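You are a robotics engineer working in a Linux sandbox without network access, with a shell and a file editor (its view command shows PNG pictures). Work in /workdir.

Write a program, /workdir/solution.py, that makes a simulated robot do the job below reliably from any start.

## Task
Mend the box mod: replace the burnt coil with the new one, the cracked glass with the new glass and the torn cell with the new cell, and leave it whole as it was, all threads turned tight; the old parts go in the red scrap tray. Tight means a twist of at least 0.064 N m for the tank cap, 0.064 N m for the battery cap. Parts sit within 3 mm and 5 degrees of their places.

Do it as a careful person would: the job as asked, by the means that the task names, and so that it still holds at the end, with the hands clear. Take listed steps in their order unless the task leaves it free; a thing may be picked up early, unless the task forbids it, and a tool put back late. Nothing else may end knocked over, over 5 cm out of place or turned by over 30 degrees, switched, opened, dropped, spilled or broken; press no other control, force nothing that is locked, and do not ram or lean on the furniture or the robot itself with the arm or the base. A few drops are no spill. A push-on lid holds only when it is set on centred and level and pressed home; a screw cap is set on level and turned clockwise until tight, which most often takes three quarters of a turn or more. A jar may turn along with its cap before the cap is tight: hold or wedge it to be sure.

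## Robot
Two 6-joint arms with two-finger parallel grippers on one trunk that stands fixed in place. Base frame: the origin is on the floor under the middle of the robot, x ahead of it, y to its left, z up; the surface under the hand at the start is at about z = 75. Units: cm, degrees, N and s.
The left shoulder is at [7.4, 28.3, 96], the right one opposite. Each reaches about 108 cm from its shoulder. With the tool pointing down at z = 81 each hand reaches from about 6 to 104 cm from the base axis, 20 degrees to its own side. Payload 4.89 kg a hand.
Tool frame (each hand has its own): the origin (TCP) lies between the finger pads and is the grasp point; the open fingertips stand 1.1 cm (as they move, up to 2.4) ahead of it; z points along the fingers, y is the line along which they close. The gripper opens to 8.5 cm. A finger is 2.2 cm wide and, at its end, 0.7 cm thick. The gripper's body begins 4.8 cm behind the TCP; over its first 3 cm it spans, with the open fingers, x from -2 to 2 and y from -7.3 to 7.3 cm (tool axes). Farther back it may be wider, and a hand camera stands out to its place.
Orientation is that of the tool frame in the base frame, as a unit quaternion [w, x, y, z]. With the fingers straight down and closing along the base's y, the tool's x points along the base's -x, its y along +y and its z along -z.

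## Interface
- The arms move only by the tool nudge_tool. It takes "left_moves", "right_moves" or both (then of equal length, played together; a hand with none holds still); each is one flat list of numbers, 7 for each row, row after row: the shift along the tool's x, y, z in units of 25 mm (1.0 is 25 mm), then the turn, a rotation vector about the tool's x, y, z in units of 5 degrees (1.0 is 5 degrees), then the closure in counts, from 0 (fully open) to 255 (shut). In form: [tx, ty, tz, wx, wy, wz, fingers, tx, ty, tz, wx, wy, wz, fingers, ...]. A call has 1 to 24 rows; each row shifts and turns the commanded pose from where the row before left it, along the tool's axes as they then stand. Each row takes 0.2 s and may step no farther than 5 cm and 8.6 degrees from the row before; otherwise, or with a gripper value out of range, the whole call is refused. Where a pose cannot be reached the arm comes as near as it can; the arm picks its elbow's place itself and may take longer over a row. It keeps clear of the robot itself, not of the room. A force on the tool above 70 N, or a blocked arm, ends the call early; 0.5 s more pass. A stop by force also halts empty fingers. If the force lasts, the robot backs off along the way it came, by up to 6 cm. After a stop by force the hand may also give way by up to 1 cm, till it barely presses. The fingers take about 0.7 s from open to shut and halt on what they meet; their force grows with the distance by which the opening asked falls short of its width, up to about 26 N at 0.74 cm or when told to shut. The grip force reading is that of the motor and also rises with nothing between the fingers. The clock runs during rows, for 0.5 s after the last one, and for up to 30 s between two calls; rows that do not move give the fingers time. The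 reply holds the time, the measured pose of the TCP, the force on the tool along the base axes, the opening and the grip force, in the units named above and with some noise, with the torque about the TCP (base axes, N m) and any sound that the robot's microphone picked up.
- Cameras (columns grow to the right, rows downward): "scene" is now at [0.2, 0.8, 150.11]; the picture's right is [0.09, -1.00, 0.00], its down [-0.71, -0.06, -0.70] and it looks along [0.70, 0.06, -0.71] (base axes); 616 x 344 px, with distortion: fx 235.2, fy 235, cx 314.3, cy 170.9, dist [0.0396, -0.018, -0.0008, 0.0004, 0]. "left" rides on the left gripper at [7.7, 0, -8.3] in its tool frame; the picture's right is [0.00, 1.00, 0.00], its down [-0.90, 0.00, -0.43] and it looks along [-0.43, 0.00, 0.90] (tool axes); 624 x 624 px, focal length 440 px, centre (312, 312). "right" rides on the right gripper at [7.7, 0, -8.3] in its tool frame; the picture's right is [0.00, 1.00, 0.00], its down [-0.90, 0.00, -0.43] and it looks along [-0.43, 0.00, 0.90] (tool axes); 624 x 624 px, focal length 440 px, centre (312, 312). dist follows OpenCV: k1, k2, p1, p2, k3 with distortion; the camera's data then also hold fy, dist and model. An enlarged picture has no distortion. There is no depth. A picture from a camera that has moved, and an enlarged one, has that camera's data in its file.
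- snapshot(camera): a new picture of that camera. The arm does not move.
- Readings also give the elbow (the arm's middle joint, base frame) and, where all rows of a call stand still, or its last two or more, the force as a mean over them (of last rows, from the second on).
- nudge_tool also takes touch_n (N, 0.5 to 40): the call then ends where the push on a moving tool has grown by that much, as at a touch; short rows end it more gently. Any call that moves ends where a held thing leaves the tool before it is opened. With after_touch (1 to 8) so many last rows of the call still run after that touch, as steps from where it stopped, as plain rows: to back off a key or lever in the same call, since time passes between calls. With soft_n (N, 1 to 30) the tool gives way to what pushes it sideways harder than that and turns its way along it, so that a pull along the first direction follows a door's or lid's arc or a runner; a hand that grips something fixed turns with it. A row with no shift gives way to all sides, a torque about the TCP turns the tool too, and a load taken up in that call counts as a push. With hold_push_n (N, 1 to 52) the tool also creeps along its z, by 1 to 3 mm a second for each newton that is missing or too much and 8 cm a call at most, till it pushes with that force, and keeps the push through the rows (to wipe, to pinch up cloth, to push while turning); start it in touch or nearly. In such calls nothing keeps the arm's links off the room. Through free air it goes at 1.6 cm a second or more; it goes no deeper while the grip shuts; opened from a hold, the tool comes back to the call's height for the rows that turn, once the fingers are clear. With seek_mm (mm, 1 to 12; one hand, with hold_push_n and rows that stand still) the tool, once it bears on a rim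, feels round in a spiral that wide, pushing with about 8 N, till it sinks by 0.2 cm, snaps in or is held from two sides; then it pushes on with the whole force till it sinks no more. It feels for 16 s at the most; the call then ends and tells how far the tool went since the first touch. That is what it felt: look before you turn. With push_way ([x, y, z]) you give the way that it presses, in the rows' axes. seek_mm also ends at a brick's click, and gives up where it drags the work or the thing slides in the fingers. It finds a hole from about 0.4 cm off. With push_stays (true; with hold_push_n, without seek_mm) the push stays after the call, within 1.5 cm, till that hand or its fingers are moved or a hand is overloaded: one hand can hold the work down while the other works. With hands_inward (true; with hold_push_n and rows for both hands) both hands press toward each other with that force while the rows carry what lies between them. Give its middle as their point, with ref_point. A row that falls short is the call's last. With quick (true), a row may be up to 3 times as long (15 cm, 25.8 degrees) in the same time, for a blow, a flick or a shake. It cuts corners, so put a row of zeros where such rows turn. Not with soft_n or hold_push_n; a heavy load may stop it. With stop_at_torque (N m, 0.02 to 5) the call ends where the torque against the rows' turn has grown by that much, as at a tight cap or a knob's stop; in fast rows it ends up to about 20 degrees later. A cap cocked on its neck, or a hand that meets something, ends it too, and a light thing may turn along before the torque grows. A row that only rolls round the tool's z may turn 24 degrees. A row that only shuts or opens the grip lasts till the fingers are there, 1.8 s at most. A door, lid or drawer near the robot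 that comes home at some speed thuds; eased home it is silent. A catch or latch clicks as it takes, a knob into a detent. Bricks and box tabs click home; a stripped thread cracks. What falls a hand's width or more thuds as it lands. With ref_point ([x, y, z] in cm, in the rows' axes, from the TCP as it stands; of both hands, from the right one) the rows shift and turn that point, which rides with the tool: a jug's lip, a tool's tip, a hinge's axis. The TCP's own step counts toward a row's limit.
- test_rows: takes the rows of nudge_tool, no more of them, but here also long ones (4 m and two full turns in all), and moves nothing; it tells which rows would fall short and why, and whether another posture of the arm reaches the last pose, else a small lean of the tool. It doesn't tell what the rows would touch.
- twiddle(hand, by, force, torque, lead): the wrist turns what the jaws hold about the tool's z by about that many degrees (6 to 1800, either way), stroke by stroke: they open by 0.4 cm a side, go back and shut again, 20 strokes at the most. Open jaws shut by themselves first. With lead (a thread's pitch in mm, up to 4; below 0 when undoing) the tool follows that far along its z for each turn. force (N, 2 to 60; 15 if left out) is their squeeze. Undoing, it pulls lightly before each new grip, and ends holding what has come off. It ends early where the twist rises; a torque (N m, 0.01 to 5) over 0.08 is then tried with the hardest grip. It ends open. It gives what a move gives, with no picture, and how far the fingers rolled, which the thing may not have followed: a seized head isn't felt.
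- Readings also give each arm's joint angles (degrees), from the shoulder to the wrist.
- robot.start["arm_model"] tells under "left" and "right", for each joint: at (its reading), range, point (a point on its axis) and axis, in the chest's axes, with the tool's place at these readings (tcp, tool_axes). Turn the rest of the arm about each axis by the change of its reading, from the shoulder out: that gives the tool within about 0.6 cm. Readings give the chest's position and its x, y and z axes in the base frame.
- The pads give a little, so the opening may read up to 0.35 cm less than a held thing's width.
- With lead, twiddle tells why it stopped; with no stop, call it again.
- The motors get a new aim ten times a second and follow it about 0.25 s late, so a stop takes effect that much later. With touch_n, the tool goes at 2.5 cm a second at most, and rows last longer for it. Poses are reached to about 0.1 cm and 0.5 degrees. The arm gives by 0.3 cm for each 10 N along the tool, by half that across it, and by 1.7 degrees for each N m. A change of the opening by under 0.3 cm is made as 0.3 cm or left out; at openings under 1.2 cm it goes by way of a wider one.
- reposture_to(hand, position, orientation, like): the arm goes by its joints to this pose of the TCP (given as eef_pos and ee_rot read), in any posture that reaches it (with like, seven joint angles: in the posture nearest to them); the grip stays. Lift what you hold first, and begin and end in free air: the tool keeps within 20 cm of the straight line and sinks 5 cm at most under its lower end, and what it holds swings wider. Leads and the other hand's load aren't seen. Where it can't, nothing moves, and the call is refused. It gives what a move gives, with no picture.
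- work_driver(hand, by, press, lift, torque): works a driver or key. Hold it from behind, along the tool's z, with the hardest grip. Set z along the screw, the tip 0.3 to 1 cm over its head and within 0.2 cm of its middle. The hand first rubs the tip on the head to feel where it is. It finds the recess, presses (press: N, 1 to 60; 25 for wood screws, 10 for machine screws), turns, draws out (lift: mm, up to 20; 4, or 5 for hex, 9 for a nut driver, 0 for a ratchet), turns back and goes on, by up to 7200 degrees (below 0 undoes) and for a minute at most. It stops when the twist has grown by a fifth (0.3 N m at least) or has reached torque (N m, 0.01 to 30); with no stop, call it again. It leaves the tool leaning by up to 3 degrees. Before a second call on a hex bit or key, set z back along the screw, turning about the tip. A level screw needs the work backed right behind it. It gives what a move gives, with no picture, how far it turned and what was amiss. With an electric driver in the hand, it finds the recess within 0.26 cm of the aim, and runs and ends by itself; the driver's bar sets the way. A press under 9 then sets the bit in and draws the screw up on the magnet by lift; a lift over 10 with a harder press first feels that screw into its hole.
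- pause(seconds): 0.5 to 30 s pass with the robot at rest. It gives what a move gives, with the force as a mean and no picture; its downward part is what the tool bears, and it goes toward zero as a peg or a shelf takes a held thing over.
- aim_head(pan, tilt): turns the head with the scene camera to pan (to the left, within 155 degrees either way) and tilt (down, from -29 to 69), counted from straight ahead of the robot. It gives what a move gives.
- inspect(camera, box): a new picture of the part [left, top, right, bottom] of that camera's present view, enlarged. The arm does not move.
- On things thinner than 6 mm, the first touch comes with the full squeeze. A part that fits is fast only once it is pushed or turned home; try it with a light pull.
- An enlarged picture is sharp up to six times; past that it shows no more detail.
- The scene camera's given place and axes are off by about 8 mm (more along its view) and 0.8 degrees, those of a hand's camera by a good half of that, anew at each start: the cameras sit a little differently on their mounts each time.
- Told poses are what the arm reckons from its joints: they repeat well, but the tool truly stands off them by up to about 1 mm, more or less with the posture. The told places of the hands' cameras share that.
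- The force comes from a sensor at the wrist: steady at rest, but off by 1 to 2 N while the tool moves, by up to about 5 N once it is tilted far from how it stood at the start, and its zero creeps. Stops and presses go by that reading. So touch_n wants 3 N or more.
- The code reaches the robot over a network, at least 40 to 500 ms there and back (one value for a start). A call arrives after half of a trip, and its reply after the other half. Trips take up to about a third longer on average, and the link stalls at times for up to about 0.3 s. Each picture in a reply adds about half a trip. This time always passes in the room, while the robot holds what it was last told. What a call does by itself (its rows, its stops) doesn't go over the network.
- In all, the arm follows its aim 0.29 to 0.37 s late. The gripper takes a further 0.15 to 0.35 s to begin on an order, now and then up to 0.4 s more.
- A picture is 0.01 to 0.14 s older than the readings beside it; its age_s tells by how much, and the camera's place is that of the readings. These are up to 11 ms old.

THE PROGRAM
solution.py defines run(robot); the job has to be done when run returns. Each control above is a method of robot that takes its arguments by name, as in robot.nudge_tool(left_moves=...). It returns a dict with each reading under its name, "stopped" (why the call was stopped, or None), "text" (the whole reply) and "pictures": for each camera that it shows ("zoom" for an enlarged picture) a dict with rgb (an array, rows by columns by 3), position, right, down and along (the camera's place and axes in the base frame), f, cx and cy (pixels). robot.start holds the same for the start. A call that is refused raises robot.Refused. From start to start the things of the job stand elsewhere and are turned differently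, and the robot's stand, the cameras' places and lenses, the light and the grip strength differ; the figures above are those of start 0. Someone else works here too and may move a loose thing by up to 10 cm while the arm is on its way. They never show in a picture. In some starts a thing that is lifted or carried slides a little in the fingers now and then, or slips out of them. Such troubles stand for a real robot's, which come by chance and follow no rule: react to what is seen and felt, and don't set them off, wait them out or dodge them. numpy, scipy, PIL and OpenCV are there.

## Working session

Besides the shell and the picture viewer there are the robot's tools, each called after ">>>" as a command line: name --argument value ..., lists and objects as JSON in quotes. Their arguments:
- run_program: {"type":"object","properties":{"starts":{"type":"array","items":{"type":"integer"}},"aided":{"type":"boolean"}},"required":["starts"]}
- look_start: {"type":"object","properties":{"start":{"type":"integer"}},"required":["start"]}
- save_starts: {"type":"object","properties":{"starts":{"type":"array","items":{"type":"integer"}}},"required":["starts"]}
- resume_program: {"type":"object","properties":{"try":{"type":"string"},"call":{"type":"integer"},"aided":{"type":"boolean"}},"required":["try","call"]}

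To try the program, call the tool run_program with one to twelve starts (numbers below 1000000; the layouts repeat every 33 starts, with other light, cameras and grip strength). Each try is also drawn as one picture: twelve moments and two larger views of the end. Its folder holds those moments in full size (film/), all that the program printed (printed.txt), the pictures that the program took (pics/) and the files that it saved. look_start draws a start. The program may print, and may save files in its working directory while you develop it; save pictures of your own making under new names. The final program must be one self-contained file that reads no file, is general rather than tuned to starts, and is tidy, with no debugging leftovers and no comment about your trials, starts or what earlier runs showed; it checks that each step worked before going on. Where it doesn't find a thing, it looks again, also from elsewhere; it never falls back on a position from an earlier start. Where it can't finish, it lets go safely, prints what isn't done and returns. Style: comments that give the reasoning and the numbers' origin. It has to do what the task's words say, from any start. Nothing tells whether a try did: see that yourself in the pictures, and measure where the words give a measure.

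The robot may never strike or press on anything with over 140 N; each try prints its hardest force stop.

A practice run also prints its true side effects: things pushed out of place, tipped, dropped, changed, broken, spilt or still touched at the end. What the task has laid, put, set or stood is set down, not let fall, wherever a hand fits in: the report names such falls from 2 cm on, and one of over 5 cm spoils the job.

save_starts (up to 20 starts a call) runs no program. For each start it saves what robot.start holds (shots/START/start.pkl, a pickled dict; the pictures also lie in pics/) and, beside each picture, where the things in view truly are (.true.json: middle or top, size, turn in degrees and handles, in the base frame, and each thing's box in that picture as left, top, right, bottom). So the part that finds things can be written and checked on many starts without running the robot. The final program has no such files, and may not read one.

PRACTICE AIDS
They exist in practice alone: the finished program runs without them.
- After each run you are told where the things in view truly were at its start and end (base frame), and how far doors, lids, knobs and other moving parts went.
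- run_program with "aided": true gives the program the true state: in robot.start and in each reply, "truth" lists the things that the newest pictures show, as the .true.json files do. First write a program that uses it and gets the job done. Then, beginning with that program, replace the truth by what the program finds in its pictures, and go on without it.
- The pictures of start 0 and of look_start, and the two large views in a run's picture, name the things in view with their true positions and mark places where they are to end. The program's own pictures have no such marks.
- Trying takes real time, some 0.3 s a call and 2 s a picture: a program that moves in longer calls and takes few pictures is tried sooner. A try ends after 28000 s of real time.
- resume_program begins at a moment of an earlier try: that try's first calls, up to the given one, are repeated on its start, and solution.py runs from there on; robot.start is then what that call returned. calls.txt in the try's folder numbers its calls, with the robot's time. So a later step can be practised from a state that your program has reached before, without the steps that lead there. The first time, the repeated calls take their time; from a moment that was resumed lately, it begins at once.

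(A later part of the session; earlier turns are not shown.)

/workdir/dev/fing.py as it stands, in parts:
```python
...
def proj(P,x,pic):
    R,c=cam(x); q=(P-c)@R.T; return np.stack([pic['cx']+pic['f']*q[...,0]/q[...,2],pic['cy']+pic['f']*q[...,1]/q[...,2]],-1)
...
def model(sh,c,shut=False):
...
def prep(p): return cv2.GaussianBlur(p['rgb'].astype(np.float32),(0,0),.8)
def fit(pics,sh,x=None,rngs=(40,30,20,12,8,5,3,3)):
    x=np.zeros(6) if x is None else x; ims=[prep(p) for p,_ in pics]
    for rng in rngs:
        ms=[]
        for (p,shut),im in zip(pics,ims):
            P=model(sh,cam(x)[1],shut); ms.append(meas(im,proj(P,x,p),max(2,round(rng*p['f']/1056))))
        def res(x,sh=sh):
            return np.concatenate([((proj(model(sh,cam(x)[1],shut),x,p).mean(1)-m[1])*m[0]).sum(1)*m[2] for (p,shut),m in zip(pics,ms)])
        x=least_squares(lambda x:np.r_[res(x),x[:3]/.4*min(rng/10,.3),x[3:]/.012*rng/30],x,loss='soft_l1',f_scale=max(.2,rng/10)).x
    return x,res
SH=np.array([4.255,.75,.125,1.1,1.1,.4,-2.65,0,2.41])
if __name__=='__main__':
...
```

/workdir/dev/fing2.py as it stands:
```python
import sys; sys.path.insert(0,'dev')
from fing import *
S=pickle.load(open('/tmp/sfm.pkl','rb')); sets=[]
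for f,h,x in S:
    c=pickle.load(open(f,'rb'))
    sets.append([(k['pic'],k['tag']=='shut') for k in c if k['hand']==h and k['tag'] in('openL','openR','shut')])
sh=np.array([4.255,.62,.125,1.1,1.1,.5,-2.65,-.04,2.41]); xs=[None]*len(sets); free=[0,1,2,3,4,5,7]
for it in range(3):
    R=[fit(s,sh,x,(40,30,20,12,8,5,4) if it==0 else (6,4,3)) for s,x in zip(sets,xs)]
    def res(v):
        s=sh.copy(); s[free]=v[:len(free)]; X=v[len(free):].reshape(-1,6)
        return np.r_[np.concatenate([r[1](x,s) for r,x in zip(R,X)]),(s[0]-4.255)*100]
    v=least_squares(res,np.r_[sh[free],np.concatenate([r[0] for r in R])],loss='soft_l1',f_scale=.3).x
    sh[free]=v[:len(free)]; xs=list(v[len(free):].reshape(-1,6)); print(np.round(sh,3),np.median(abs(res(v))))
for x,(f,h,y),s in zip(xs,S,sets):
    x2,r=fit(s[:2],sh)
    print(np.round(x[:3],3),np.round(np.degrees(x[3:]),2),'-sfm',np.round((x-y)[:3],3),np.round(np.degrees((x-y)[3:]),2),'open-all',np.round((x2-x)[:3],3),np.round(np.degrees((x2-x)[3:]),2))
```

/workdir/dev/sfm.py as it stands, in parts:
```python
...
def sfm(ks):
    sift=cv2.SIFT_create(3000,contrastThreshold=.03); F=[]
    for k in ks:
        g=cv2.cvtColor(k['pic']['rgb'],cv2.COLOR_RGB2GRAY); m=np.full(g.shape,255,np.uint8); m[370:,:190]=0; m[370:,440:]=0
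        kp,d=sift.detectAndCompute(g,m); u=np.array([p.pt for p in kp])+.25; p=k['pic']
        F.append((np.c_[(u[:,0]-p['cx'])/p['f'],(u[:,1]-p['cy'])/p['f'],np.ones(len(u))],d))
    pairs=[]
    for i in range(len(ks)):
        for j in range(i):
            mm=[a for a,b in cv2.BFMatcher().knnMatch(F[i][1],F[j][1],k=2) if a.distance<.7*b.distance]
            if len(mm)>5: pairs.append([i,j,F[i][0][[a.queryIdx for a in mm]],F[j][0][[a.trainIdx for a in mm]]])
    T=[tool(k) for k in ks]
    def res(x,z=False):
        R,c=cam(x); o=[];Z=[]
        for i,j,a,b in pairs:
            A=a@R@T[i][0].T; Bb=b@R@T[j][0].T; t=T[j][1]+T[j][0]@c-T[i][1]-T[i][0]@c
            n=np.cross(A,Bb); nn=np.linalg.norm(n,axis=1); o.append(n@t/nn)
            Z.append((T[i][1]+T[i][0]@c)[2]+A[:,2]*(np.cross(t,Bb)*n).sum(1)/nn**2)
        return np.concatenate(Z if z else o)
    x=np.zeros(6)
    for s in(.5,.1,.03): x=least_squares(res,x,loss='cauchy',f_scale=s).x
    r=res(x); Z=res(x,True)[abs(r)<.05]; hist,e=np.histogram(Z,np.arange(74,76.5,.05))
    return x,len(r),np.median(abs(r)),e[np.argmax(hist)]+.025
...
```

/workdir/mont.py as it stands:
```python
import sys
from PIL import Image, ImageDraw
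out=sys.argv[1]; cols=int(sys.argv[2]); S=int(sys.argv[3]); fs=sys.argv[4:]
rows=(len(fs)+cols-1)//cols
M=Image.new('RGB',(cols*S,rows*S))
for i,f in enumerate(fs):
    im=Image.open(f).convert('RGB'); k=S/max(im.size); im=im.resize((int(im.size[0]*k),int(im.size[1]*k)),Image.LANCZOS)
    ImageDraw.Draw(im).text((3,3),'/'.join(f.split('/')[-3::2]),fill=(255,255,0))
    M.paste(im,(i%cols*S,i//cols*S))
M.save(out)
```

```bash
cd /workdir; python3 - <<'E'
s=open('dev/sfm.py').read()
s=s.replace("o.append(n@t/nn)","o.append(n@t/np.linalg.norm(np.cross(A,t),axis=1)/np.linalg.norm(Bb,axis=1)*440)")
s=s.replace("for s in(.5,.1,.03): x=least_squares(res,x,loss='cauchy',f_scale=s).x","Z=res(x,True); ok=(Z>71)&(Z<91)&(abs(res(x))<25)\n    for s in(5,2,.5): x=least_squares(lambda x:np.r_[res(x)[ok],x[:3]/.3,x[3:]/.01],x,loss='cauchy',f_scale=s).x")
s=s.replace("r=res(x); Z=res(x,True)[abs(r)<.05]","r=res(x)[ok]; Z=res(x,True)[ok][abs(r)<1]")
open('dev/sfm.py','w').write(s)
s=open('dev/fing.py').read()
s=s.replace("    x=np.zeros(6) if x is None else x; ims","    x=coarse(pics,sh) if x is None else x; ims")
s=s.replace("rngs=(40,30,20,12,8,5,3,3)","rngs=(10,8,5,3,3)")
s=s.replace("def fit(","""def coarse(pics,sh):
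    g=np.arange(-1.2,1.21,.1); X=np.stack(np.meshgrid(g,g,g),-1).reshape(-1,3); S=0
    for p,shut in pics[:2]:
        im=cv2.GaussianBlur(p['rgb'].astype(np.float32).mean(2),(0,0),4); gy,gx=np.gradient(im)
        uv=proj(model(sh,C0,shut)[None,:,::5]-X[:,None,None],np.zeros(6),p); t=uv[:,:,1]-uv[:,:,0]; t/=np.linalg.norm(t,axis=-1,keepdims=True)
        u=np.clip(uv.astype(int),0,623); S=S+np.tanh(abs(gx[u[...,1],u[...,0]].mean(-1)*t[...,1]-gy[u[...,1],u[...,0]].mean(-1)*t[...,0])/6).sum(1)
    return np.r_[X[np.argmax(S)],0,0,0]
def fit(""")
s=s.replace("SH=np.array([4.255,.75,.125,1.1,1.1,.4,-2.65,0,2.41])","SH=np.array([4.255,.62,.125,1.11,1.1,.6,-2.65,-.06,2.41])")
open('dev/fing.py','w').write(s)
s=open('dev/fing2.py').read()
s=s.replace("sh=np.array([4.255,.62,.125,1.1,1.1,.5,-2.65,-.04,2.41])","sh=SH.copy()").replace("(40,30,20,12,8,5,4)","(10,8,5,4)").replace("np.median(abs(res(v)))","np.percentile(abs(res(v)),[70,95])")
open('dev/fing2.py','w').write(s)
E
python3 dev/sfm.py; python3 dev/fing2.py
```

```text
runs/018_start1/cal.pkl left [-0.212 -0.558  0.47 ] [ 0.37 -0.4  -0.16] 1277 0.251 75.27
runs/018_start1/cal.pkl right [ 0.251 -0.151 -0.521] [ 0.25  0.13 -0.03] 1041 0.331 75.17
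runs/018_start33/cal.pkl left [-0.18   0.114  0.041] [ 0.36  0.03 -0.21] 1557 0.33 75.27
runs/018_start33/cal.pkl right [ 0.256 -0.51  -0.591] [-0.28  0.56 -0.61] 901 0.449 75.12
runs/018_start66/cal.pkl left [ 0.005 -0.015  0.033] [ 0.03  0.14 -0.05] 739 0.448 75.12
runs/018_start66/cal.pkl right [-0.099 -0.033  0.227] [ 0.32  0.11 -0.48] 1123 0.226 75.07
runs/018_start99/cal.pkl left [ 0.092 -0.415  0.007] [ 0.07 -0.07 -0.47] 1532 0.273 75.22
runs/018_start99/cal.pkl right [-0.178 -0.441  0.442] [ 0.14 -0.36 -0.05] 1183 0.27 75.27
[ 4.255  0.66   0.157  1.095  1.105  0.496 -2.65  -0.094  2.41 ] [0.1044037  0.33395914]
[ 4.255  0.657  0.155  1.097  1.105  0.503 -2.65  -0.092  2.41 ] [0.10040561 0.3466305 ]
[ 4.255  0.657  0.155  1.097  1.105  0.503 -2.65  -0.092  2.41 ] [0.09983899 0.37555721]
[-0.206 -0.543  0.306] [ 0.3  -0.35 -0.24] -sfm [ 0.007  0.015 -0.164] [-0.07  0.04 -0.08] open-all [-0.001 -0.006  0.001] [-0.01 -0.02  0.01]
[ 0.214 -0.177 -0.516] [0.14 0.05 0.17] -sfm [-0.037 -0.026  0.005] [-0.11 -0.08  0.2 ] open-all [0.006 0.007 0.007] [ 0.05  0.02 -0.02]
[-0.234  0.019  0.179] [ 0.36 -0.14 -0.03] -sfm [-0.053 -0.095  0.137] [-0.   -0.17  0.18] open-all [-0.001 -0.002 -0.   ] [-0.01 -0.01  0.01]
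[ 0.499 -0.573 -0.984] [-0.12  0.45 -0.47] -sfm [ 0.243 -0.063 -0.393] [ 0.16 -0.12  0.13] open-all [ 0.003 -0.001  0.003] [ 0.02 -0.    0.  ]
[ 0.043 -0.09  -0.187] [-0.01  0.01 -0.11] -sfm [ 0.038 -0.075 -0.22 ] [-0.04 -0.12 -0.06] open-all [-0.004 -0.    -0.005] [-0.04  0.    0.  ]
[-0.142 -0.079  0.265] [ 0.32  0.01 -0.44] -sfm [-0.043 -0.046  0.038] [-0.   -0.1   0.04] open-all [0.002 0.004 0.001] [ 0.01  0.01 -0.01]
[ 0.049 -0.411 -0.092] [-0.02 -0.05 -0.62] -sfm [-0.043  0.004 -0.098] [-0.09  0.02 -0.15] open-all [-0.004 -0.004 -0.004] [-0.03 -0.02  0.01]
[-0.066 -0.432  0.17 ] [ 0.08 -0.32 -0.16] -sfm [ 0.112  0.009 -0.272] [-0.06  0.04 -0.11] open-all [ 0.002 -0.001  0.001] [ 0.01 -0.    0.  ]
```

```bash
cd /workdir; df -h . | tail -1
cat > src/10_geometry.py <<'E'
import itertools

import cv2
import numpy as np
from scipy.spatial.transform import Rotation

X, Y, Z = np.eye(3)


class Trouble(Exception):
    """A step that could not be done; its text says which."""


# ---------------------------------------------------------------- geometry

def unit(v):
    return v / np.maximum(np.linalg.norm(v, axis=-1, keepdims=True), 1e-9)


def turn(axis, degrees):
    return Rotation.from_rotvec(np.radians(degrees) * np.asarray(axis, float)).as_matrix()


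def heading(degrees):
    return turn(Z, degrees) @ X


def bearing(v):
    return np.degrees(np.arctan2(v[1], v[0]))


def angle_between(a, b):
    return np.degrees(np.arccos(np.clip(unit(a) @ unit(b), -1, 1)))


def wrap(degrees):
    return (degrees + 180) % 360 - 180


def swing(a, b):
    """Rotation vector, in degrees, of the shortest turn from direction a to direction b."""
    return unit(np.cross(a, b)) * angle_between(a, b)


def flat(v):
    """Length of a vector's level part."""
    return np.hypot(v[0], v[1])


def grid(*axes):
    return np.array(list(itertools.product(*axes)), float)


def downward(yaw, lean=0.0):
    """Fingers down, the camera looking along `yaw`; a positive lean lifts the camera's side."""
    return turn(Z, yaw) @ np.diag([-1.0, 1.0, -1.0]) @ turn(Y, lean)


class Pose:
    def __init__(self, p=(0, 0, 0), R=np.eye(3)):
        self.p, self.R = np.array(p, float), np.array(R, float)
        self.x, self.y, self.z = self.R.T

    def __matmul__(self, other):
        if isinstance(other, Pose):
            return Pose(self @ other.p, self.R @ other.R)
        return np.asarray(other) @ self.R.T + self.p

    def inverse(self):
        return Pose(-self.R.T @ self.p, self.R.T)

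    def shifted(self, d):
        return Pose(self.p + d, self.R)

    def turned(self, R, about):
        return Pose(about + R @ (self.p - about), R @ self.R)


class Box:
    """A block between two corners, given in the axes of `pose`."""

    def __init__(self, pose, low, high):
        self.pose = pose @ Pose(np.add(low, high) / 2)
        self.half = np.abs(np.subtract(high, low)) / 2

    def excess(self, local):
        return np.abs(local) - self.half

    def distance(self, points):
        """Distance from the surface, below zero inside."""
        q = self.excess((points - self.pose.p) @ self.pose.R)
        return np.linalg.norm(np.maximum(q, 0), axis=-1) + np.minimum(q.max(-1), 0)

    def points(self, spacing):
        local = grid(*(np.linspace(-h, h, int(2 * h / spacing) + 2) for h in self.half))
        return self.pose @ local[(np.abs(local) > self.half - 1e-6).any(1)]


class Drum(Box):
    """A cylinder along the z of `pose`."""

    def __init__(self, pose, low, high, radius):
        super().__init__(pose, (-radius, -radius, low), (radius, radius, high))

    def excess(self, local):
        across = np.hypot(local[..., 0], local[..., 1])
        return np.stack([across, np.abs(local[..., 2])], -1) - self.half[1:]

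    def points(self, spacing):
        ends = self.half[2]
        rows = grid(np.radians(np.arange(0, 360, 30)), np.linspace(-ends, ends, int(2 * ends / spacing) + 2))
        return self.pose @ np.c_[self.half[0] * np.cos(rows[:, 0]), self.half[0] * np.sin(rows[:, 0]), rows[:, 1]]


def clearance(points, solids):
    return min((solid.distance(points).min() for solid in solids), default=np.inf)


def hidden(points, eye, solids):
    """Which points the solids hide from an eye; each ray is sampled finely near its point."""
    way = eye - points
    steps = np.minimum(np.r_[0.06, 0.12, 0.2:3:0.15, 3:18:0.5], np.linalg.norm(way, axis=-1).min() - 2)
    samples = points[..., None, :] + unit(way)[..., None, :] * steps[:, None]
    result = np.zeros(points.shape[:-1], bool)
    for solid in solids:
        result |= (solid.distance(samples) < -0.015).any(-1)
    return result
E
cat > src/20_vision.py <<'E'


# ---------------------------------------------------------------- pictures and edge fitting
# A model is a function of the eye's place (in the thing's own axes) that returns the edges seen
# from there as short pieces, an array [piece, point, xyz].  Contrast is averaged along each piece
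# before it is judged, so a true edge stands out from the mat's waffle whatever its sign.

PIECE = 5


def line(a, b, pieces):
    t = np.linspace(0, 1, pieces * PIECE).reshape(pieces, PIECE, 1)
    return np.array(a) * (1 - t) + np.array(b) * t


def circle(z, radius, pieces=16):
    a = np.linspace(0, 2 * np.pi, pieces * PIECE, endpoint=False).reshape(pieces, PIECE)
    return np.stack([radius * np.cos(a), radius * np.sin(a), np.full_like(a, z)], -1)


class View:
    """An undistorted picture with its camera's pose and the solids that stand in its way."""

    def __init__(self, picture, camera, screens=()):
        self.rgb = np.asarray(picture["rgb"], np.float32)
        self.f, self.centre = picture["f"], np.array([picture["cx"], picture["cy"]])
        self.size = np.array(self.rgb.shape[1::-1])
        self.camera, self.screens = camera, list(screens)
        self.cache = {}

    def project(self, points):
        """Pixel indices (column, row); the told centre counts from the first pixel's corner."""
        q = (points - self.camera.p) @ self.camera.R
        return self.centre - 0.5 + self.f * q[..., :2] / np.maximum(q[..., 2:], 1e-3)

    def on_level(self, pixels, z):
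        """Where the rays through these pixels meet the level z."""
        q = (np.asarray(pixels) + 0.5 - self.centre) / self.f
        way = np.concatenate([q, np.ones_like(q[..., :1])], -1) @ self.camera.R.T
        return self.camera.p + way * (z - self.camera.p[2]) / np.minimum(way[..., 2:], -1e-3)

    def scale(self, point):
        """Pixels to the centimetre at a point."""
        return self.f / ((point - self.camera.p) @ self.camera.z)

    def inside(self, pixels, margin=2):
        return ((pixels > margin) & (pixels < self.size - 1 - margin)).all(-1)

    def sample(self, image, pixels):
        count = pixels[..., 0].size
        rows = np.resize(pixels.astype(np.float32), (count // 1024 + 1, 1024, 2))
        values = cv2.remap(image, rows, None, cv2.INTER_LINEAR, borderMode=cv2.BORDER_REPLICATE)
        return values.reshape(rows.shape[0] * 1024, -1)[:count].reshape(*pixels.shape[:-1], -1)

    def blurred(self, sigma):
        if sigma not in self.cache:
            self.cache[sigma] = cv2.GaussianBlur(self.rgb, (0, 0), sigma)
        return self.cache[sigma]

    def visible(self, model, pose):
        """The model's pieces that show in this picture, in the thing's own axes."""
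        pieces = model(pose.inverse() @ self.camera.p)
        points = pose @ pieces
        shown = self.inside(self.project(points)) & ~hidden(points, self.camera.p, self.screens)
        return pieces[shown.all(1)]

    def normals(self, pixels):
        along = unit(np.gradient(pixels, axis=-2))
        return np.stack([-along[..., 1], along[..., 0]], -1)

    def contrast(self, points, blur):
        """How clearly each piece lies on an edge (0 to 1), for a blur in pixels."""
        blur = max(1, round(blur))
        pixels = self.project(points)
        across, image = self.normals(pixels) * blur, self.blurred(blur)
        step = (self.sample(image, pixels + across) - self.sample(image, pixels - across)).mean(-2)
        return np.tanh(np.linalg.norm(step, axis=-1) / 30)

    def nearest_edges(self, points, span):
        """For each piece the offset in pixels to the best edge within span, and its weight."""
        pixels = self.project(points)
        offsets = np.arange(-span - 1, span + 1.1, 0.5)
        lanes = pixels[:, :, None] + self.normals(pixels)[:, :, None] * offsets[:, None]
        profile = self.sample(self.blurred(0.9), lanes).mean(1)
        slope, offsets = np.linalg.norm(profile[:, 2:] - profile[:, :-2], axis=-1), offsets[1:-1]
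        before, here, after = slope[:, :-2], slope[:, 1:-1], slope[:, 2:]
        peaks = np.where((here >= before) & (here > after), here, 0)
        best = np.arange(len(slope)), np.argmax(np.sqrt(peaks) * np.exp(-(offsets[1:-1] / span) ** 2), 1)
        bend = np.minimum(before + after - 2 * here, -1e-6)
        exact = offsets[1:-1] + 0.25 * np.clip((before - after) / bend, -1, 1)
        return exact[best], np.tanh(peaks[best] / 5)


def nudged(pose, step, axes):
    """A pose after a shift (cm) and a turn about its origin (degrees), both along `axes`."""
    return Pose(pose.p + axes @ step[:3], turn(axes @ step[3:], 1) @ pose.R)


def fit_edges(views, model, pose, doubt, spans, axes=np.eye(3)):
    """Draws a model onto the pictures' edges by robust least squares.

    doubt: how far the pose may be off in each of the six ways of nudged(); 0 holds that way.
    spans: how far (cm) edges are sought in each round.
    Returns the pose and the share of the model's pieces that have found an edge."""
    doubt, state, found = np.array(doubt, float), np.zeros(6), 0.0
    for span in spans:
        now = nudged(pose, state * doubt, axes)
        slopes, gaps, weights = [], [], []
        for view in views:
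            pieces = view.visible(model, now)
            if not len(pieces):
                continue
            scale, pixels = view.scale(now.p), view.project(now @ pieces)
            gap, weight = view.nearest_edges(now @ pieces, max(2, round(span * scale)))
            moved = [view.project(nudged(now, 0.01 * way, axes) @ pieces) - pixels for way in np.diag(doubt)]
            slopes.append((np.array(moved) * view.normals(pixels)).sum(-1).mean(-1).T / (0.01 * scale))
            gaps.append(gap / scale)
            weights.append(weight)
        if not gaps:
            break
        slopes, gaps, weights = np.vstack(slopes), np.hstack(gaps), np.hstack(weights)
        noise, step = span / 3, np.zeros(6)
        for _ in range(6):
            trust = weights / (noise ** 2 + (gaps - slopes @ step) ** 2)
            step = np.linalg.solve((slopes.T * trust) @ slopes + np.eye(6), slopes.T @ (trust * gaps) - state)
        state += step
        found = float(np.mean(weights * (np.abs(gaps - slopes @ step) < span * 0.6)))
    return nudged(pose, state * doubt, axes), found
E
cat > src/30_arm.py <<'E'


# ---------------------------------------------------------------- the arms

OPEN = 8.5
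PAD = 1.1           # half the width of a finger
# The hand camera as told: at [7.7, 0, -8.3], tipped by 25.5 degrees toward the fingers.
TOLD_MOUNT = Pose((7.68, 0, -8.31), turn(Y, -25.5) @ turn(Z, 90))
TRAVEL = 19.0       # height of the TCP over the table at which the fingertips clear the mod (14.9)


def tip_ahead(opening):
    """How far the fingertips stand ahead of the TCP; they swing on links of 5.7 cm."""
    return np.sqrt(5.7 ** 2 - (opening / 2 - 0.61) ** 2) - 3.28


def gripper(pose, opening, whole=True):
    """The gripper as blocks: pads, the fingers' backs and links, then body, camera and wrist."""
    tip, gap, blocks = tip_ahead(opening), opening / 2, []
    for side in (-1, 1):
        blocks += [Box(pose, (-PAD, side * gap, tip - 3.75), (PAD, side * (gap + 0.7), tip)),
                   Box(pose, (-0.75, side * gap, tip - 3.75), (0.75, side * (gap + 1.4), tip - 0.6)),
                   Box(pose, (-1.4, side * gap, tip - 6), (1.4, side * (gap + 2.4), tip - 3.75))]
    if whole:
        blocks += [Box(pose, (-2, -7.3, -10), (2, 7.3, -4.8)),
                   Box(pose, (2, -3, -12), (8.5, 3, -7.6)),
                   Drum(pose, -28, -8, 4.5)]
    return blocks


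def open_pads(eye):
    """Edges of the wide open pads: 0.66 thick, with a dark lining of 0.155 and corners of radius 0.5."""
    gap, tip, root, corner = 4.255, 1.105, -2.4, 0.5
    hub = np.array([PAD - corner, 0, tip - corner])
    way = (hub - eye) * [1, 0, 1]
    crest = hub + corner * turn(Y, np.degrees(np.arccos(-corner / np.linalg.norm(way)))) @ unit(way)
    one = np.concatenate([line((PAD, gap + 0.657, root), (PAD, gap + 0.657, hub[2]), 8),
                          line((PAD, gap + 0.155, root), (PAD, gap + 0.155, hub[2]), 6),
                          line((-PAD, gap, root), (-PAD, gap, hub[2] - 0.1), 8),
                          line((-0.5, gap, tip), (0.5, gap, tip), 4),
                          line(crest + (gap + 0.15) * Y, crest + (gap + 0.55) * Y, 2)])
    return np.concatenate([one, one * [1, -1, 1]])


class Arm:
    def __init__(self, robot, name, readings):
        self.robot, self.name, self.readings = robot, name, readings
        self.side = 1 if name == "left" else -1
        self.shoulder = np.array([6.0, 42.0 * self.side, 96.0])     # on the first joint's axis
        self.mount = TOLD_MOUNT
        self.asked = OPEN
        self.heard = ""

    # Readings: both arms share the newest reply.

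    def read(self, what):
        return np.array(self.readings[f"{self.name}_{what}"], float)

    @property
    def pose(self):
        return Pose(self.read("eef_pos"), Rotation.from_quat(np.roll(self.read("ee_rot"), -1)).as_matrix())

    @property
    def opening(self):
        return float(self.read("grip_width"))

    def note(self, reply):
        self.readings.update(reply)
        self.heard += "".join(row for row in reply["text"].splitlines() if row.startswith("heard"))
        return reply

    def rest(self, seconds=0.5):
        self.note(self.robot.pause(seconds=seconds))

    # Reach, with the lengths of robot.start["arm_model"]: the wrist's centre is 24.2 behind the
    # TCP, 13.4 beside the arm's plane and 10 past the end of two links of 42.5 and 39.2.

    def posture(self, pose):
        """Distance from the shoulder to the forearm's end, and the last joint's angle."""
        wrist = pose.p - 24.2 * pose.z - self.shoulder
        across = heading(bearing(wrist) + 90 + self.side * np.degrees(np.arcsin(min(1, 13.4 / flat(wrist)))))
        ahead = unit(np.cross(pose.z, across))
        stretch = np.linalg.norm(wrist - 10 * ahead + 13.4 * self.side * across)
        return stretch, bearing([-pose.x @ ahead, pose.x @ np.cross(ahead, pose.z)])

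    def reaches(self, pose):
        stretch, roll = self.posture(pose)
        return 25 < stretch < 80.9 and abs(roll) < 168

    def drawn_in(self, pose):
        """The pose, drawn level toward the shoulder until the arm reaches it."""
        inward = unit((self.shoulder - pose.p) * [1, 1, 0])
        while self.posture(pose)[0] > 80.7 and flat(self.shoulder - pose.p) > 40:
            pose = pose.shifted(0.3 * inward)
        return pose

    # Moves.

    def path(self, start, goal, step=4.0):
        """Poses along a straight line; the roll goes the way round that the last joint allows."""
        tilt = swing(start.z, goal.z)
        twist = bearing((turn(tilt, 1) @ start.R).T @ goal.x)
        twist += 360 * round((self.posture(goal)[1] - self.posture(start)[1] - twist) / 360)
        count = int(max(np.linalg.norm(goal.p - start.p) / step, np.hypot(np.linalg.norm(tilt), twist) / 8)) + 1
        return [Pose(start.p + t * (goal.p - start.p), turn(tilt, t) @ start.R @ turn(Z, twist * t))
                for t in np.arange(1, count + 1) / count]

    def rows(self, rows, **stops):
        """Plays rows of shift (cm) and turn (degrees) in the tool's axes; tells whether they were cut short."""
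        closure = float(np.clip(255 * (1 - self.asked / OPEN), 0, 255))
        rows = [[*np.divide(row[:3], 2.5), *np.divide(row[3:], 5), closure] for row in rows]
        for first in range(0, len(rows), 24):
            moves = [float(value) for row in rows[first:first + 24] for value in row]
            if self.note(self.robot.nudge_tool(**{self.name + "_moves": moves}, **stops))["stopped"]:
                return True
        return False

    def follow(self, poses, **stops):
        steps = [a.inverse() @ b for a, b in zip([self.pose] + poses, poses)]
        return self.rows([[*s.p, *Rotation.from_matrix(s.R).as_rotvec(degrees=True)] for s in steps], **stops)

    def move(self, *goals, step=4.0, **stops):
        poses = [self.pose]
        for goal in goals:
            poses += self.path(poses[-1], goal, step)
        return self.follow(poses[1:], **stops)

    def settle(self, goal, within=0.03):
        """Corrects the pose; the joints ignore very small steps, so each comes with a 2 mm hop."""
        for hop in (0.2, 0, 0.2, 0):
            if flat(self.pose.p - goal.p) < within and angle_between(self.pose.z, goal.z) < 0.4:
                break
            self.move(goal.shifted(hop * Z))

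    def fingers(self, opening):
        self.asked = opening
        self.rows([[0] * 6])

    # The hand's camera.

    def picture(self, box):
        return self.robot.inspect(camera=self.name, box=[int(v) for v in box])["pictures"]["zoom"]

    def view(self, point, radius):
        """An enlarged picture of what lies within radius of a point."""
        q = (self.pose @ self.mount).inverse() @ point
        half = np.clip(440 * radius / q[2], 52, 312)
        centre = np.clip(312 + 440 * q[:2] / q[2], half, 624 - half)
        picture = self.picture(np.r_[centre - half, centre + half])
        # The picture's axes are told with more digits than the tool's quaternion.
        axes = np.array([picture["right"], picture["down"], picture["along"]]).T @ TOLD_MOUNT.R.T
        tool = Pose(self.pose.p, Rotation.from_matrix(axes).as_matrix())
        view = View(picture, tool @ self.mount, gripper(tool, self.opening, whole=False))
        view.tool = tool
        return view

    def calibrate(self):
        """Finds how the camera really sits (up to 1 cm off the told place) from its view of the open pads."""
        views = [View(self.picture(box), TOLD_MOUNT) for box in ((0, 340, 260, 600), (364, 340, 624, 600))]
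        shifts = grid(*[np.arange(-1.4, 1.41, 0.1)] * 3)
        pieces = open_pads(TOLD_MOUNT.p)[::2, ::4]
        score = sum(view.contrast(pieces[half] + shifts[:, None, None], 4).sum(1)
                    for view, half in zip(views, (pieces[:, 0, 1] < 0, pieces[:, 0, 1] > 0)))
        pads, found = fit_edges(views, open_pads, Pose(shifts[np.argmax(score)]), [0.3] * 3 + [1] * 3,
                                (0.1, 0.08, 0.05, 0.03, 0.02, 0.02))
        self.mount = pads.inverse() @ TOLD_MOUNT
        return found
E
cat > dev/t_cal.py <<'E'
import glob,pickle,time
exec(''.join(open(f).read() for f in sorted(glob.glob('src/[123]*.py'))))
print(TOLD_MOUNT.R.T.round(2), [round(tip_ahead(w),2) for w in (0,1.2,2.7,4,6.5,8.5)], open_pads(TOLD_MOUNT.p)[26,0], downward(0,50)[:,0])
for f in sorted(glob.glob('runs/018*/cal.pkl')):
    c=pickle.load(open(f,'rb'))
    for h in('left','right'):
      for tags in (('openL','openR'),('openL2','openR2')):
        a=Arm(None,h,{}); it=iter([k['pic'] for k in c if k['hand']==h and k['tag'] in tags]); a.picture=lambda b:next(it)
        t=time.time(); q=a.calibrate(); print(h,round(q,2),(a.mount.p-TOLD_MOUNT.p).round(3),Rotation.from_matrix(a.mount.R.T@TOLD_MOUNT.R).as_rotvec(degrees=True).round(2),round(time.time()-t,1))
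st=pickle.load(open('shots/0/start.pkl','rb'))
for h in('left','right'):
    a=Arm(None,h,st); print(a.posture(a.pose),a.read('joint angles'))
E
python3 dev/t_cal.py; grep -h -o "w [0-9.]* gf [0-9.]*" runs/013*/printed.txt | sort | uniq -c | sort -rn | head -5
```

```text
/dev/vda        252G  1.9G   80G   3% /
[[ 0.    1.    0.  ]
 [-0.9   0.   -0.43]
 [-0.43  0.    0.9 ]] [np.float64(2.39), np.float64(2.42), np.float64(2.37), np.float64(2.25), np.float64(1.77), np.float64(1.11)] [1.00482519 4.405      0.89845624] [-0.64278761  0.          0.76604444]
left 0.98 [-0.209 -0.544  0.303] [ 0.26 -0.36 -0.23] 0.5
left 1.0 [-0.21  -0.542  0.307] [ 0.27 -0.35 -0.25] 0.4
right 0.97 [ 0.219 -0.174 -0.511] [0.17 0.06 0.16] 0.4
right 0.97 [ 0.244 -0.184 -0.563] [0.17 0.04 0.19] 0.4
left 0.99 [-0.236  0.019  0.175] [ 0.32 -0.14 -0.02] 0.4
left 0.99 [-0.236  0.02   0.183] [ 0.34 -0.14 -0.03] 0.3
right 0.98 [ 0.501 -0.571 -0.983] [-0.11  0.45 -0.48] 0.3
right 0.96 [ 0.497 -0.573 -0.959] [-0.07  0.44 -0.47] 0.3
left 1.0 [ 0.037 -0.088 -0.194] [-0.07  0.02 -0.11] 0.3
left 0.99 [ 0.068 -0.087 -0.258] [-0.08  0.02 -0.12] 0.3
right 0.97 [-0.142 -0.076  0.264] [ 0.31  0.03 -0.45] 0.3
right 0.97 [-0.153 -0.08   0.282] [ 0.29  0.01 -0.44] 0.3
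left 0.99 [ 0.044 -0.411 -0.098] [-0.08 -0.05 -0.62] 0.3
left 0.99 [ 0.058 -0.41  -0.127] [-0.08 -0.05 -0.62] 0.3
right 0.99 [-0.063 -0.434  0.172] [ 0.09 -0.33 -0.15] 0.3
right 0.99 [-0.058 -0.432  0.159] [ 0.08 -0.32 -0.16] 0.3
(np.float64(61.039987137383584), np.float64(5.690640486511366)) [-5.7 11.6  0.  83.4 95.1 90.  -5.7]
(np.float64(60.41772117810668), np.float64(9.395490398271672)) [  9.4  16.4   0.   84.7 101.1  90.    9.4]
      4 w 2.52 gf 25.8
      4 w 2.48 gf 25.8
      2 w 2.52 gf 26.0
      2 w 2.52 gf 25.6
      2 w 2.48 gf 26.1
```

View /workdir/runs/018_start1/film.png

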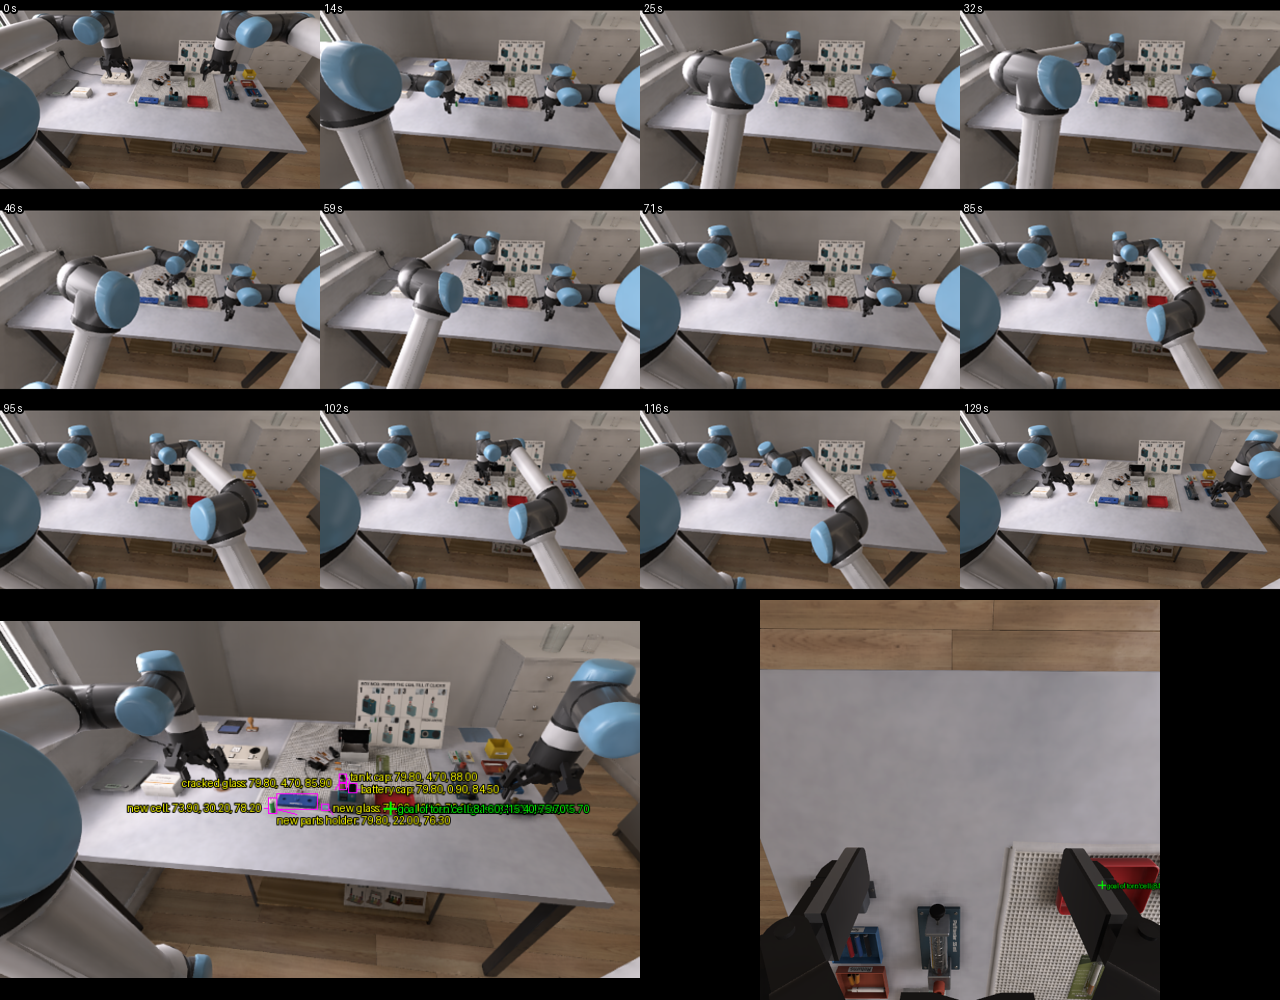

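```bash
cd /workdir; cat > dev/rec.py <<'E'


# ---- dev recorder
import pickle as _pickle, time as _time, traceback as _tb
class Rec:
    def __init__(s,robot):
        s._r=robot; s.start=robot.start; s.Refused=robot.Refused; s.n=0; s.truth={}; s.views=[]; s.npic=0; s._t(robot.start); s.t=0
    def _t(s,r):
        T=r.get('truth')
        if T:
            for t in (T['things'] if isinstance(T,dict) else T):
                if 'centre' in t: s.truth[t['name']]=t
    def __getattr__(s,name):
        def f(**k):
            r=getattr(s._r,name)(**k); s.n+=1; s._t(r); s.t=r.get('time_s',s.t)
            if name in('inspect','snapshot'): s.npic+=1
            return r
        return f
_view=Arm.view
def _rec_view(self,point,radius):
    v=_view(self,point,radius); R=self.robot
    R.views.append(dict(i=R.npic-1,n=R.n,hand=self.name,f=v.f,cx=v.centre[0],cy=v.centre[1],cam=(v.camera.p,v.camera.R),tool=(v.tool.p,v.tool.R),w=self.opening,point=np.array(point),radius=radius,tag=getattr(R,'_tag','') if '_tag' in R.__dict__ else '',truth={k:(t['centre'],t.get('yaw'),t.get('tilt')) for k,t in R.truth.items()}))
    v.index=len(R.views)-1
    return v
Arm.view=_rec_view
E
cat > dev/c2.py <<'E'
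def run(robot):
    robot=Rec(robot); rd=dict(robot.start); arms=[Arm(robot,h,rd) for h in('left','right')]
    table=75.0
    def park(a): a.move(Pose(a.pose.p*[1,1,0]+Z*max(a.pose.p[2],96),a.pose.R),Pose((50,45*a.side,103),downward(0)))
    for a in arms: park(a)
    robot.snapshot(camera='scene'); robot.inspect(camera='scene',box=[208,90,408,240])
    T=robot.truth; tank=np.array(T['tank cap']['centre']); mod=tank-[0,1.9,0]; mod[2]=table
    for a in arms:
        a.move(Pose((mod[0]-20,35*a.side,94),downward(90*a.side))); print(a.calibrate()); park(a)
    solids=[Box(Pose(mod),(-4.5,-6.5,0),(4.5,6.5,3.7)),Box(Pose(mod),(-1.5,-3.4,0),(1.5,3.4,10.6)),Drum(Pose(mod+1.9*Y),0,14.9,1.25)]
    cur=[None]
    def look(point,radius,tag,other=None):
        best=None
        probes=point+np.r_[circle(0,radius*.7,1)[0],[[0,0,0]]]
        for a in arms:
            for yaw in range(-150,151,15):
                p=point-3.3*heading(yaw); p[2]=table+max(TRAVEL,2.1*radius)
                pose=a.drawn_in(Pose(p,downward(yaw)))
                if not a.reaches(pose): continue
                cam=pose@a.mount; q=cam.inverse()@probes
                seen=(np.abs(q[:,:2]/q[:,2:])<.68).all(1)&~hidden(probes,cam.p,gripper(pose,OPEN,False)+(solids if tag!='mod' else []))
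                cost=30*(1-seen.mean())+abs(yaw)/60+flat(pose.p-p)/3+2*(a is not cur[0])+np.linalg.norm(a.pose.x-pose.x)
                if other is not None: cost+=max(0,30-angle_between(cam.p-point,other.camera.p-point))
                if best is None or cost<best[0]: best=cost,a,pose
        _,a,pose=best
        if cur[0] not in(None,a): park(cur[0])
        cur[0]=a; a.move(pose); robot._tag=tag
        return a.view(point,radius)
    for d in((0,19),(10,30),(12,8),(-8,30),(0,-20)):
        look(mod+[d[0],d[1],.5],12,'wide')
    v=look(mod+10*Z,6.5,'mod'); look(mod+10*Z,6.5,'mod',v)
    for n,r in(('new coil',3),('new glass',3.5),('new cell',5)):
        if n in T:
            P=np.array(T[n]['centre']); v=look(P,r,n); look(P,r,n,v)
    _pickle.dump(robot.views,open('views.pkl','wb'))
E
cat src/[123]*.py dev/rec.py dev/c2.py > solution.py
```

```text
(no output)
```

>>> run_program --starts '[1]' --aided true

```text
start 1: the program ran to its end; ended at 71 s after 38 calls; force stops 0; side effects: none; picture: runs/019_start1/film.png
truly, at the start (base frame, cm): new glass middle [77.0, 10.9, 76.6], turned -1.0 degrees; new cell middle [73.9, 30.2, 78.2], turned 28.0 degrees; new coil middle [85.7, 22.1, 75.9], turned -107.0 degrees; tank cap middle [79.8, 4.7, 88.0], turned -90.0 degrees; battery cap middle [79.8, 0.9, 84.5], turned -90.0 degrees; cracked glass middle [79.8, 4.7, 85.9], turned -90.0 degrees; scrap tray top [81.6, -15.4, 75.7], turned -90.0 degrees; new parts holder middle [79.8, 22.0, 76.3], turned -90.0 degrees; red scrap tray middle [81.6, -15.4, 76.5], turned -90.0 degrees; box mod middle [79.8, 2.8, 80.5], turned -90.0 degrees
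truly, at the end (base frame, cm): new glass middle [77.0, 10.9, 76.6], turned -1.0 degrees; new cell middle [73.9, 30.2, 78.2], turned 28.0 degrees; new coil middle [85.7, 22.1, 75.9], turned -107.0 degrees; tank cap middle [79.8, 4.7, 88.0], turned -90.0 degrees; battery cap middle [79.8, 0.9, 84.5], turned -90.0 degrees; cracked glass middle [79.8, 4.7, 85.9], turned -90.0 degrees; scrap tray top [81.6, -15.4, 75.7], turned -90.0 degrees; new parts holder middle [79.8, 22.0, 76.3], turned -90.0 degrees; box mod middle [79.8, 2.8, 80.5], turned -90.0 degrees; service cradle middle [79.8, 2.8, 77.0], turned -90.0 degrees; charging lead middle [100.0, 20.2, 75.5]; mains adapter middle [104.3, 18.4, 76.5], turned -124.0 degrees; 12 V socket switch middle [101.4, 46.2, 80.7], turned to -12.0 degrees (shut -12.0, open 12.0); USB plug middle [102.4, 14.3, 75.8], turned -123.0 degrees; assembled e-cigarette's cartridge middle [102.8, 7.8, 75.8], turned 178.0 degrees; charging tip middle [109.2, 26.2, 75.8], turned -2.0 degrees
truly, parts that move: puff tester's pump knob slides from 0 (shut) to 78 (open) mm: -0 at the start, -0 to -0 on the way, -0 at the end; 12 V socket switch turns from -12 (shut) to 12 (open) degrees: -12 at the start, -12 to -12 on the way, -12 at the end; outlet B switch turns from -12 (shut) to 12 (open) degrees: -12 at the start, -12 to -12 on the way, -12 at the end; near tobacco pack's tray slides from 0 (shut) to 78 (open) mm: 0 at the start, 0 to 0 on the way, 0 at the end; adapter's folding pins turns from 0 (shut) to 90 (open) degrees: 0 at the start, 0 to 0 on the way, 0 at the end; blister cover turns from 0 (shut) to 120 (open) degrees: -0 at the start, -0 to -0 on the way, -0 at the end
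0.9961471557617188
0.9867113828659058
```

```bash
cd /workdir; ls runs/019_start1/pics/*.png | wc -l; python3 mont.py /tmp/m.png 5 380 $(ls runs/019_start1/pics/*.png | grep -v /000_ | sed -n '2p;7,30p')
```

```text
22
```

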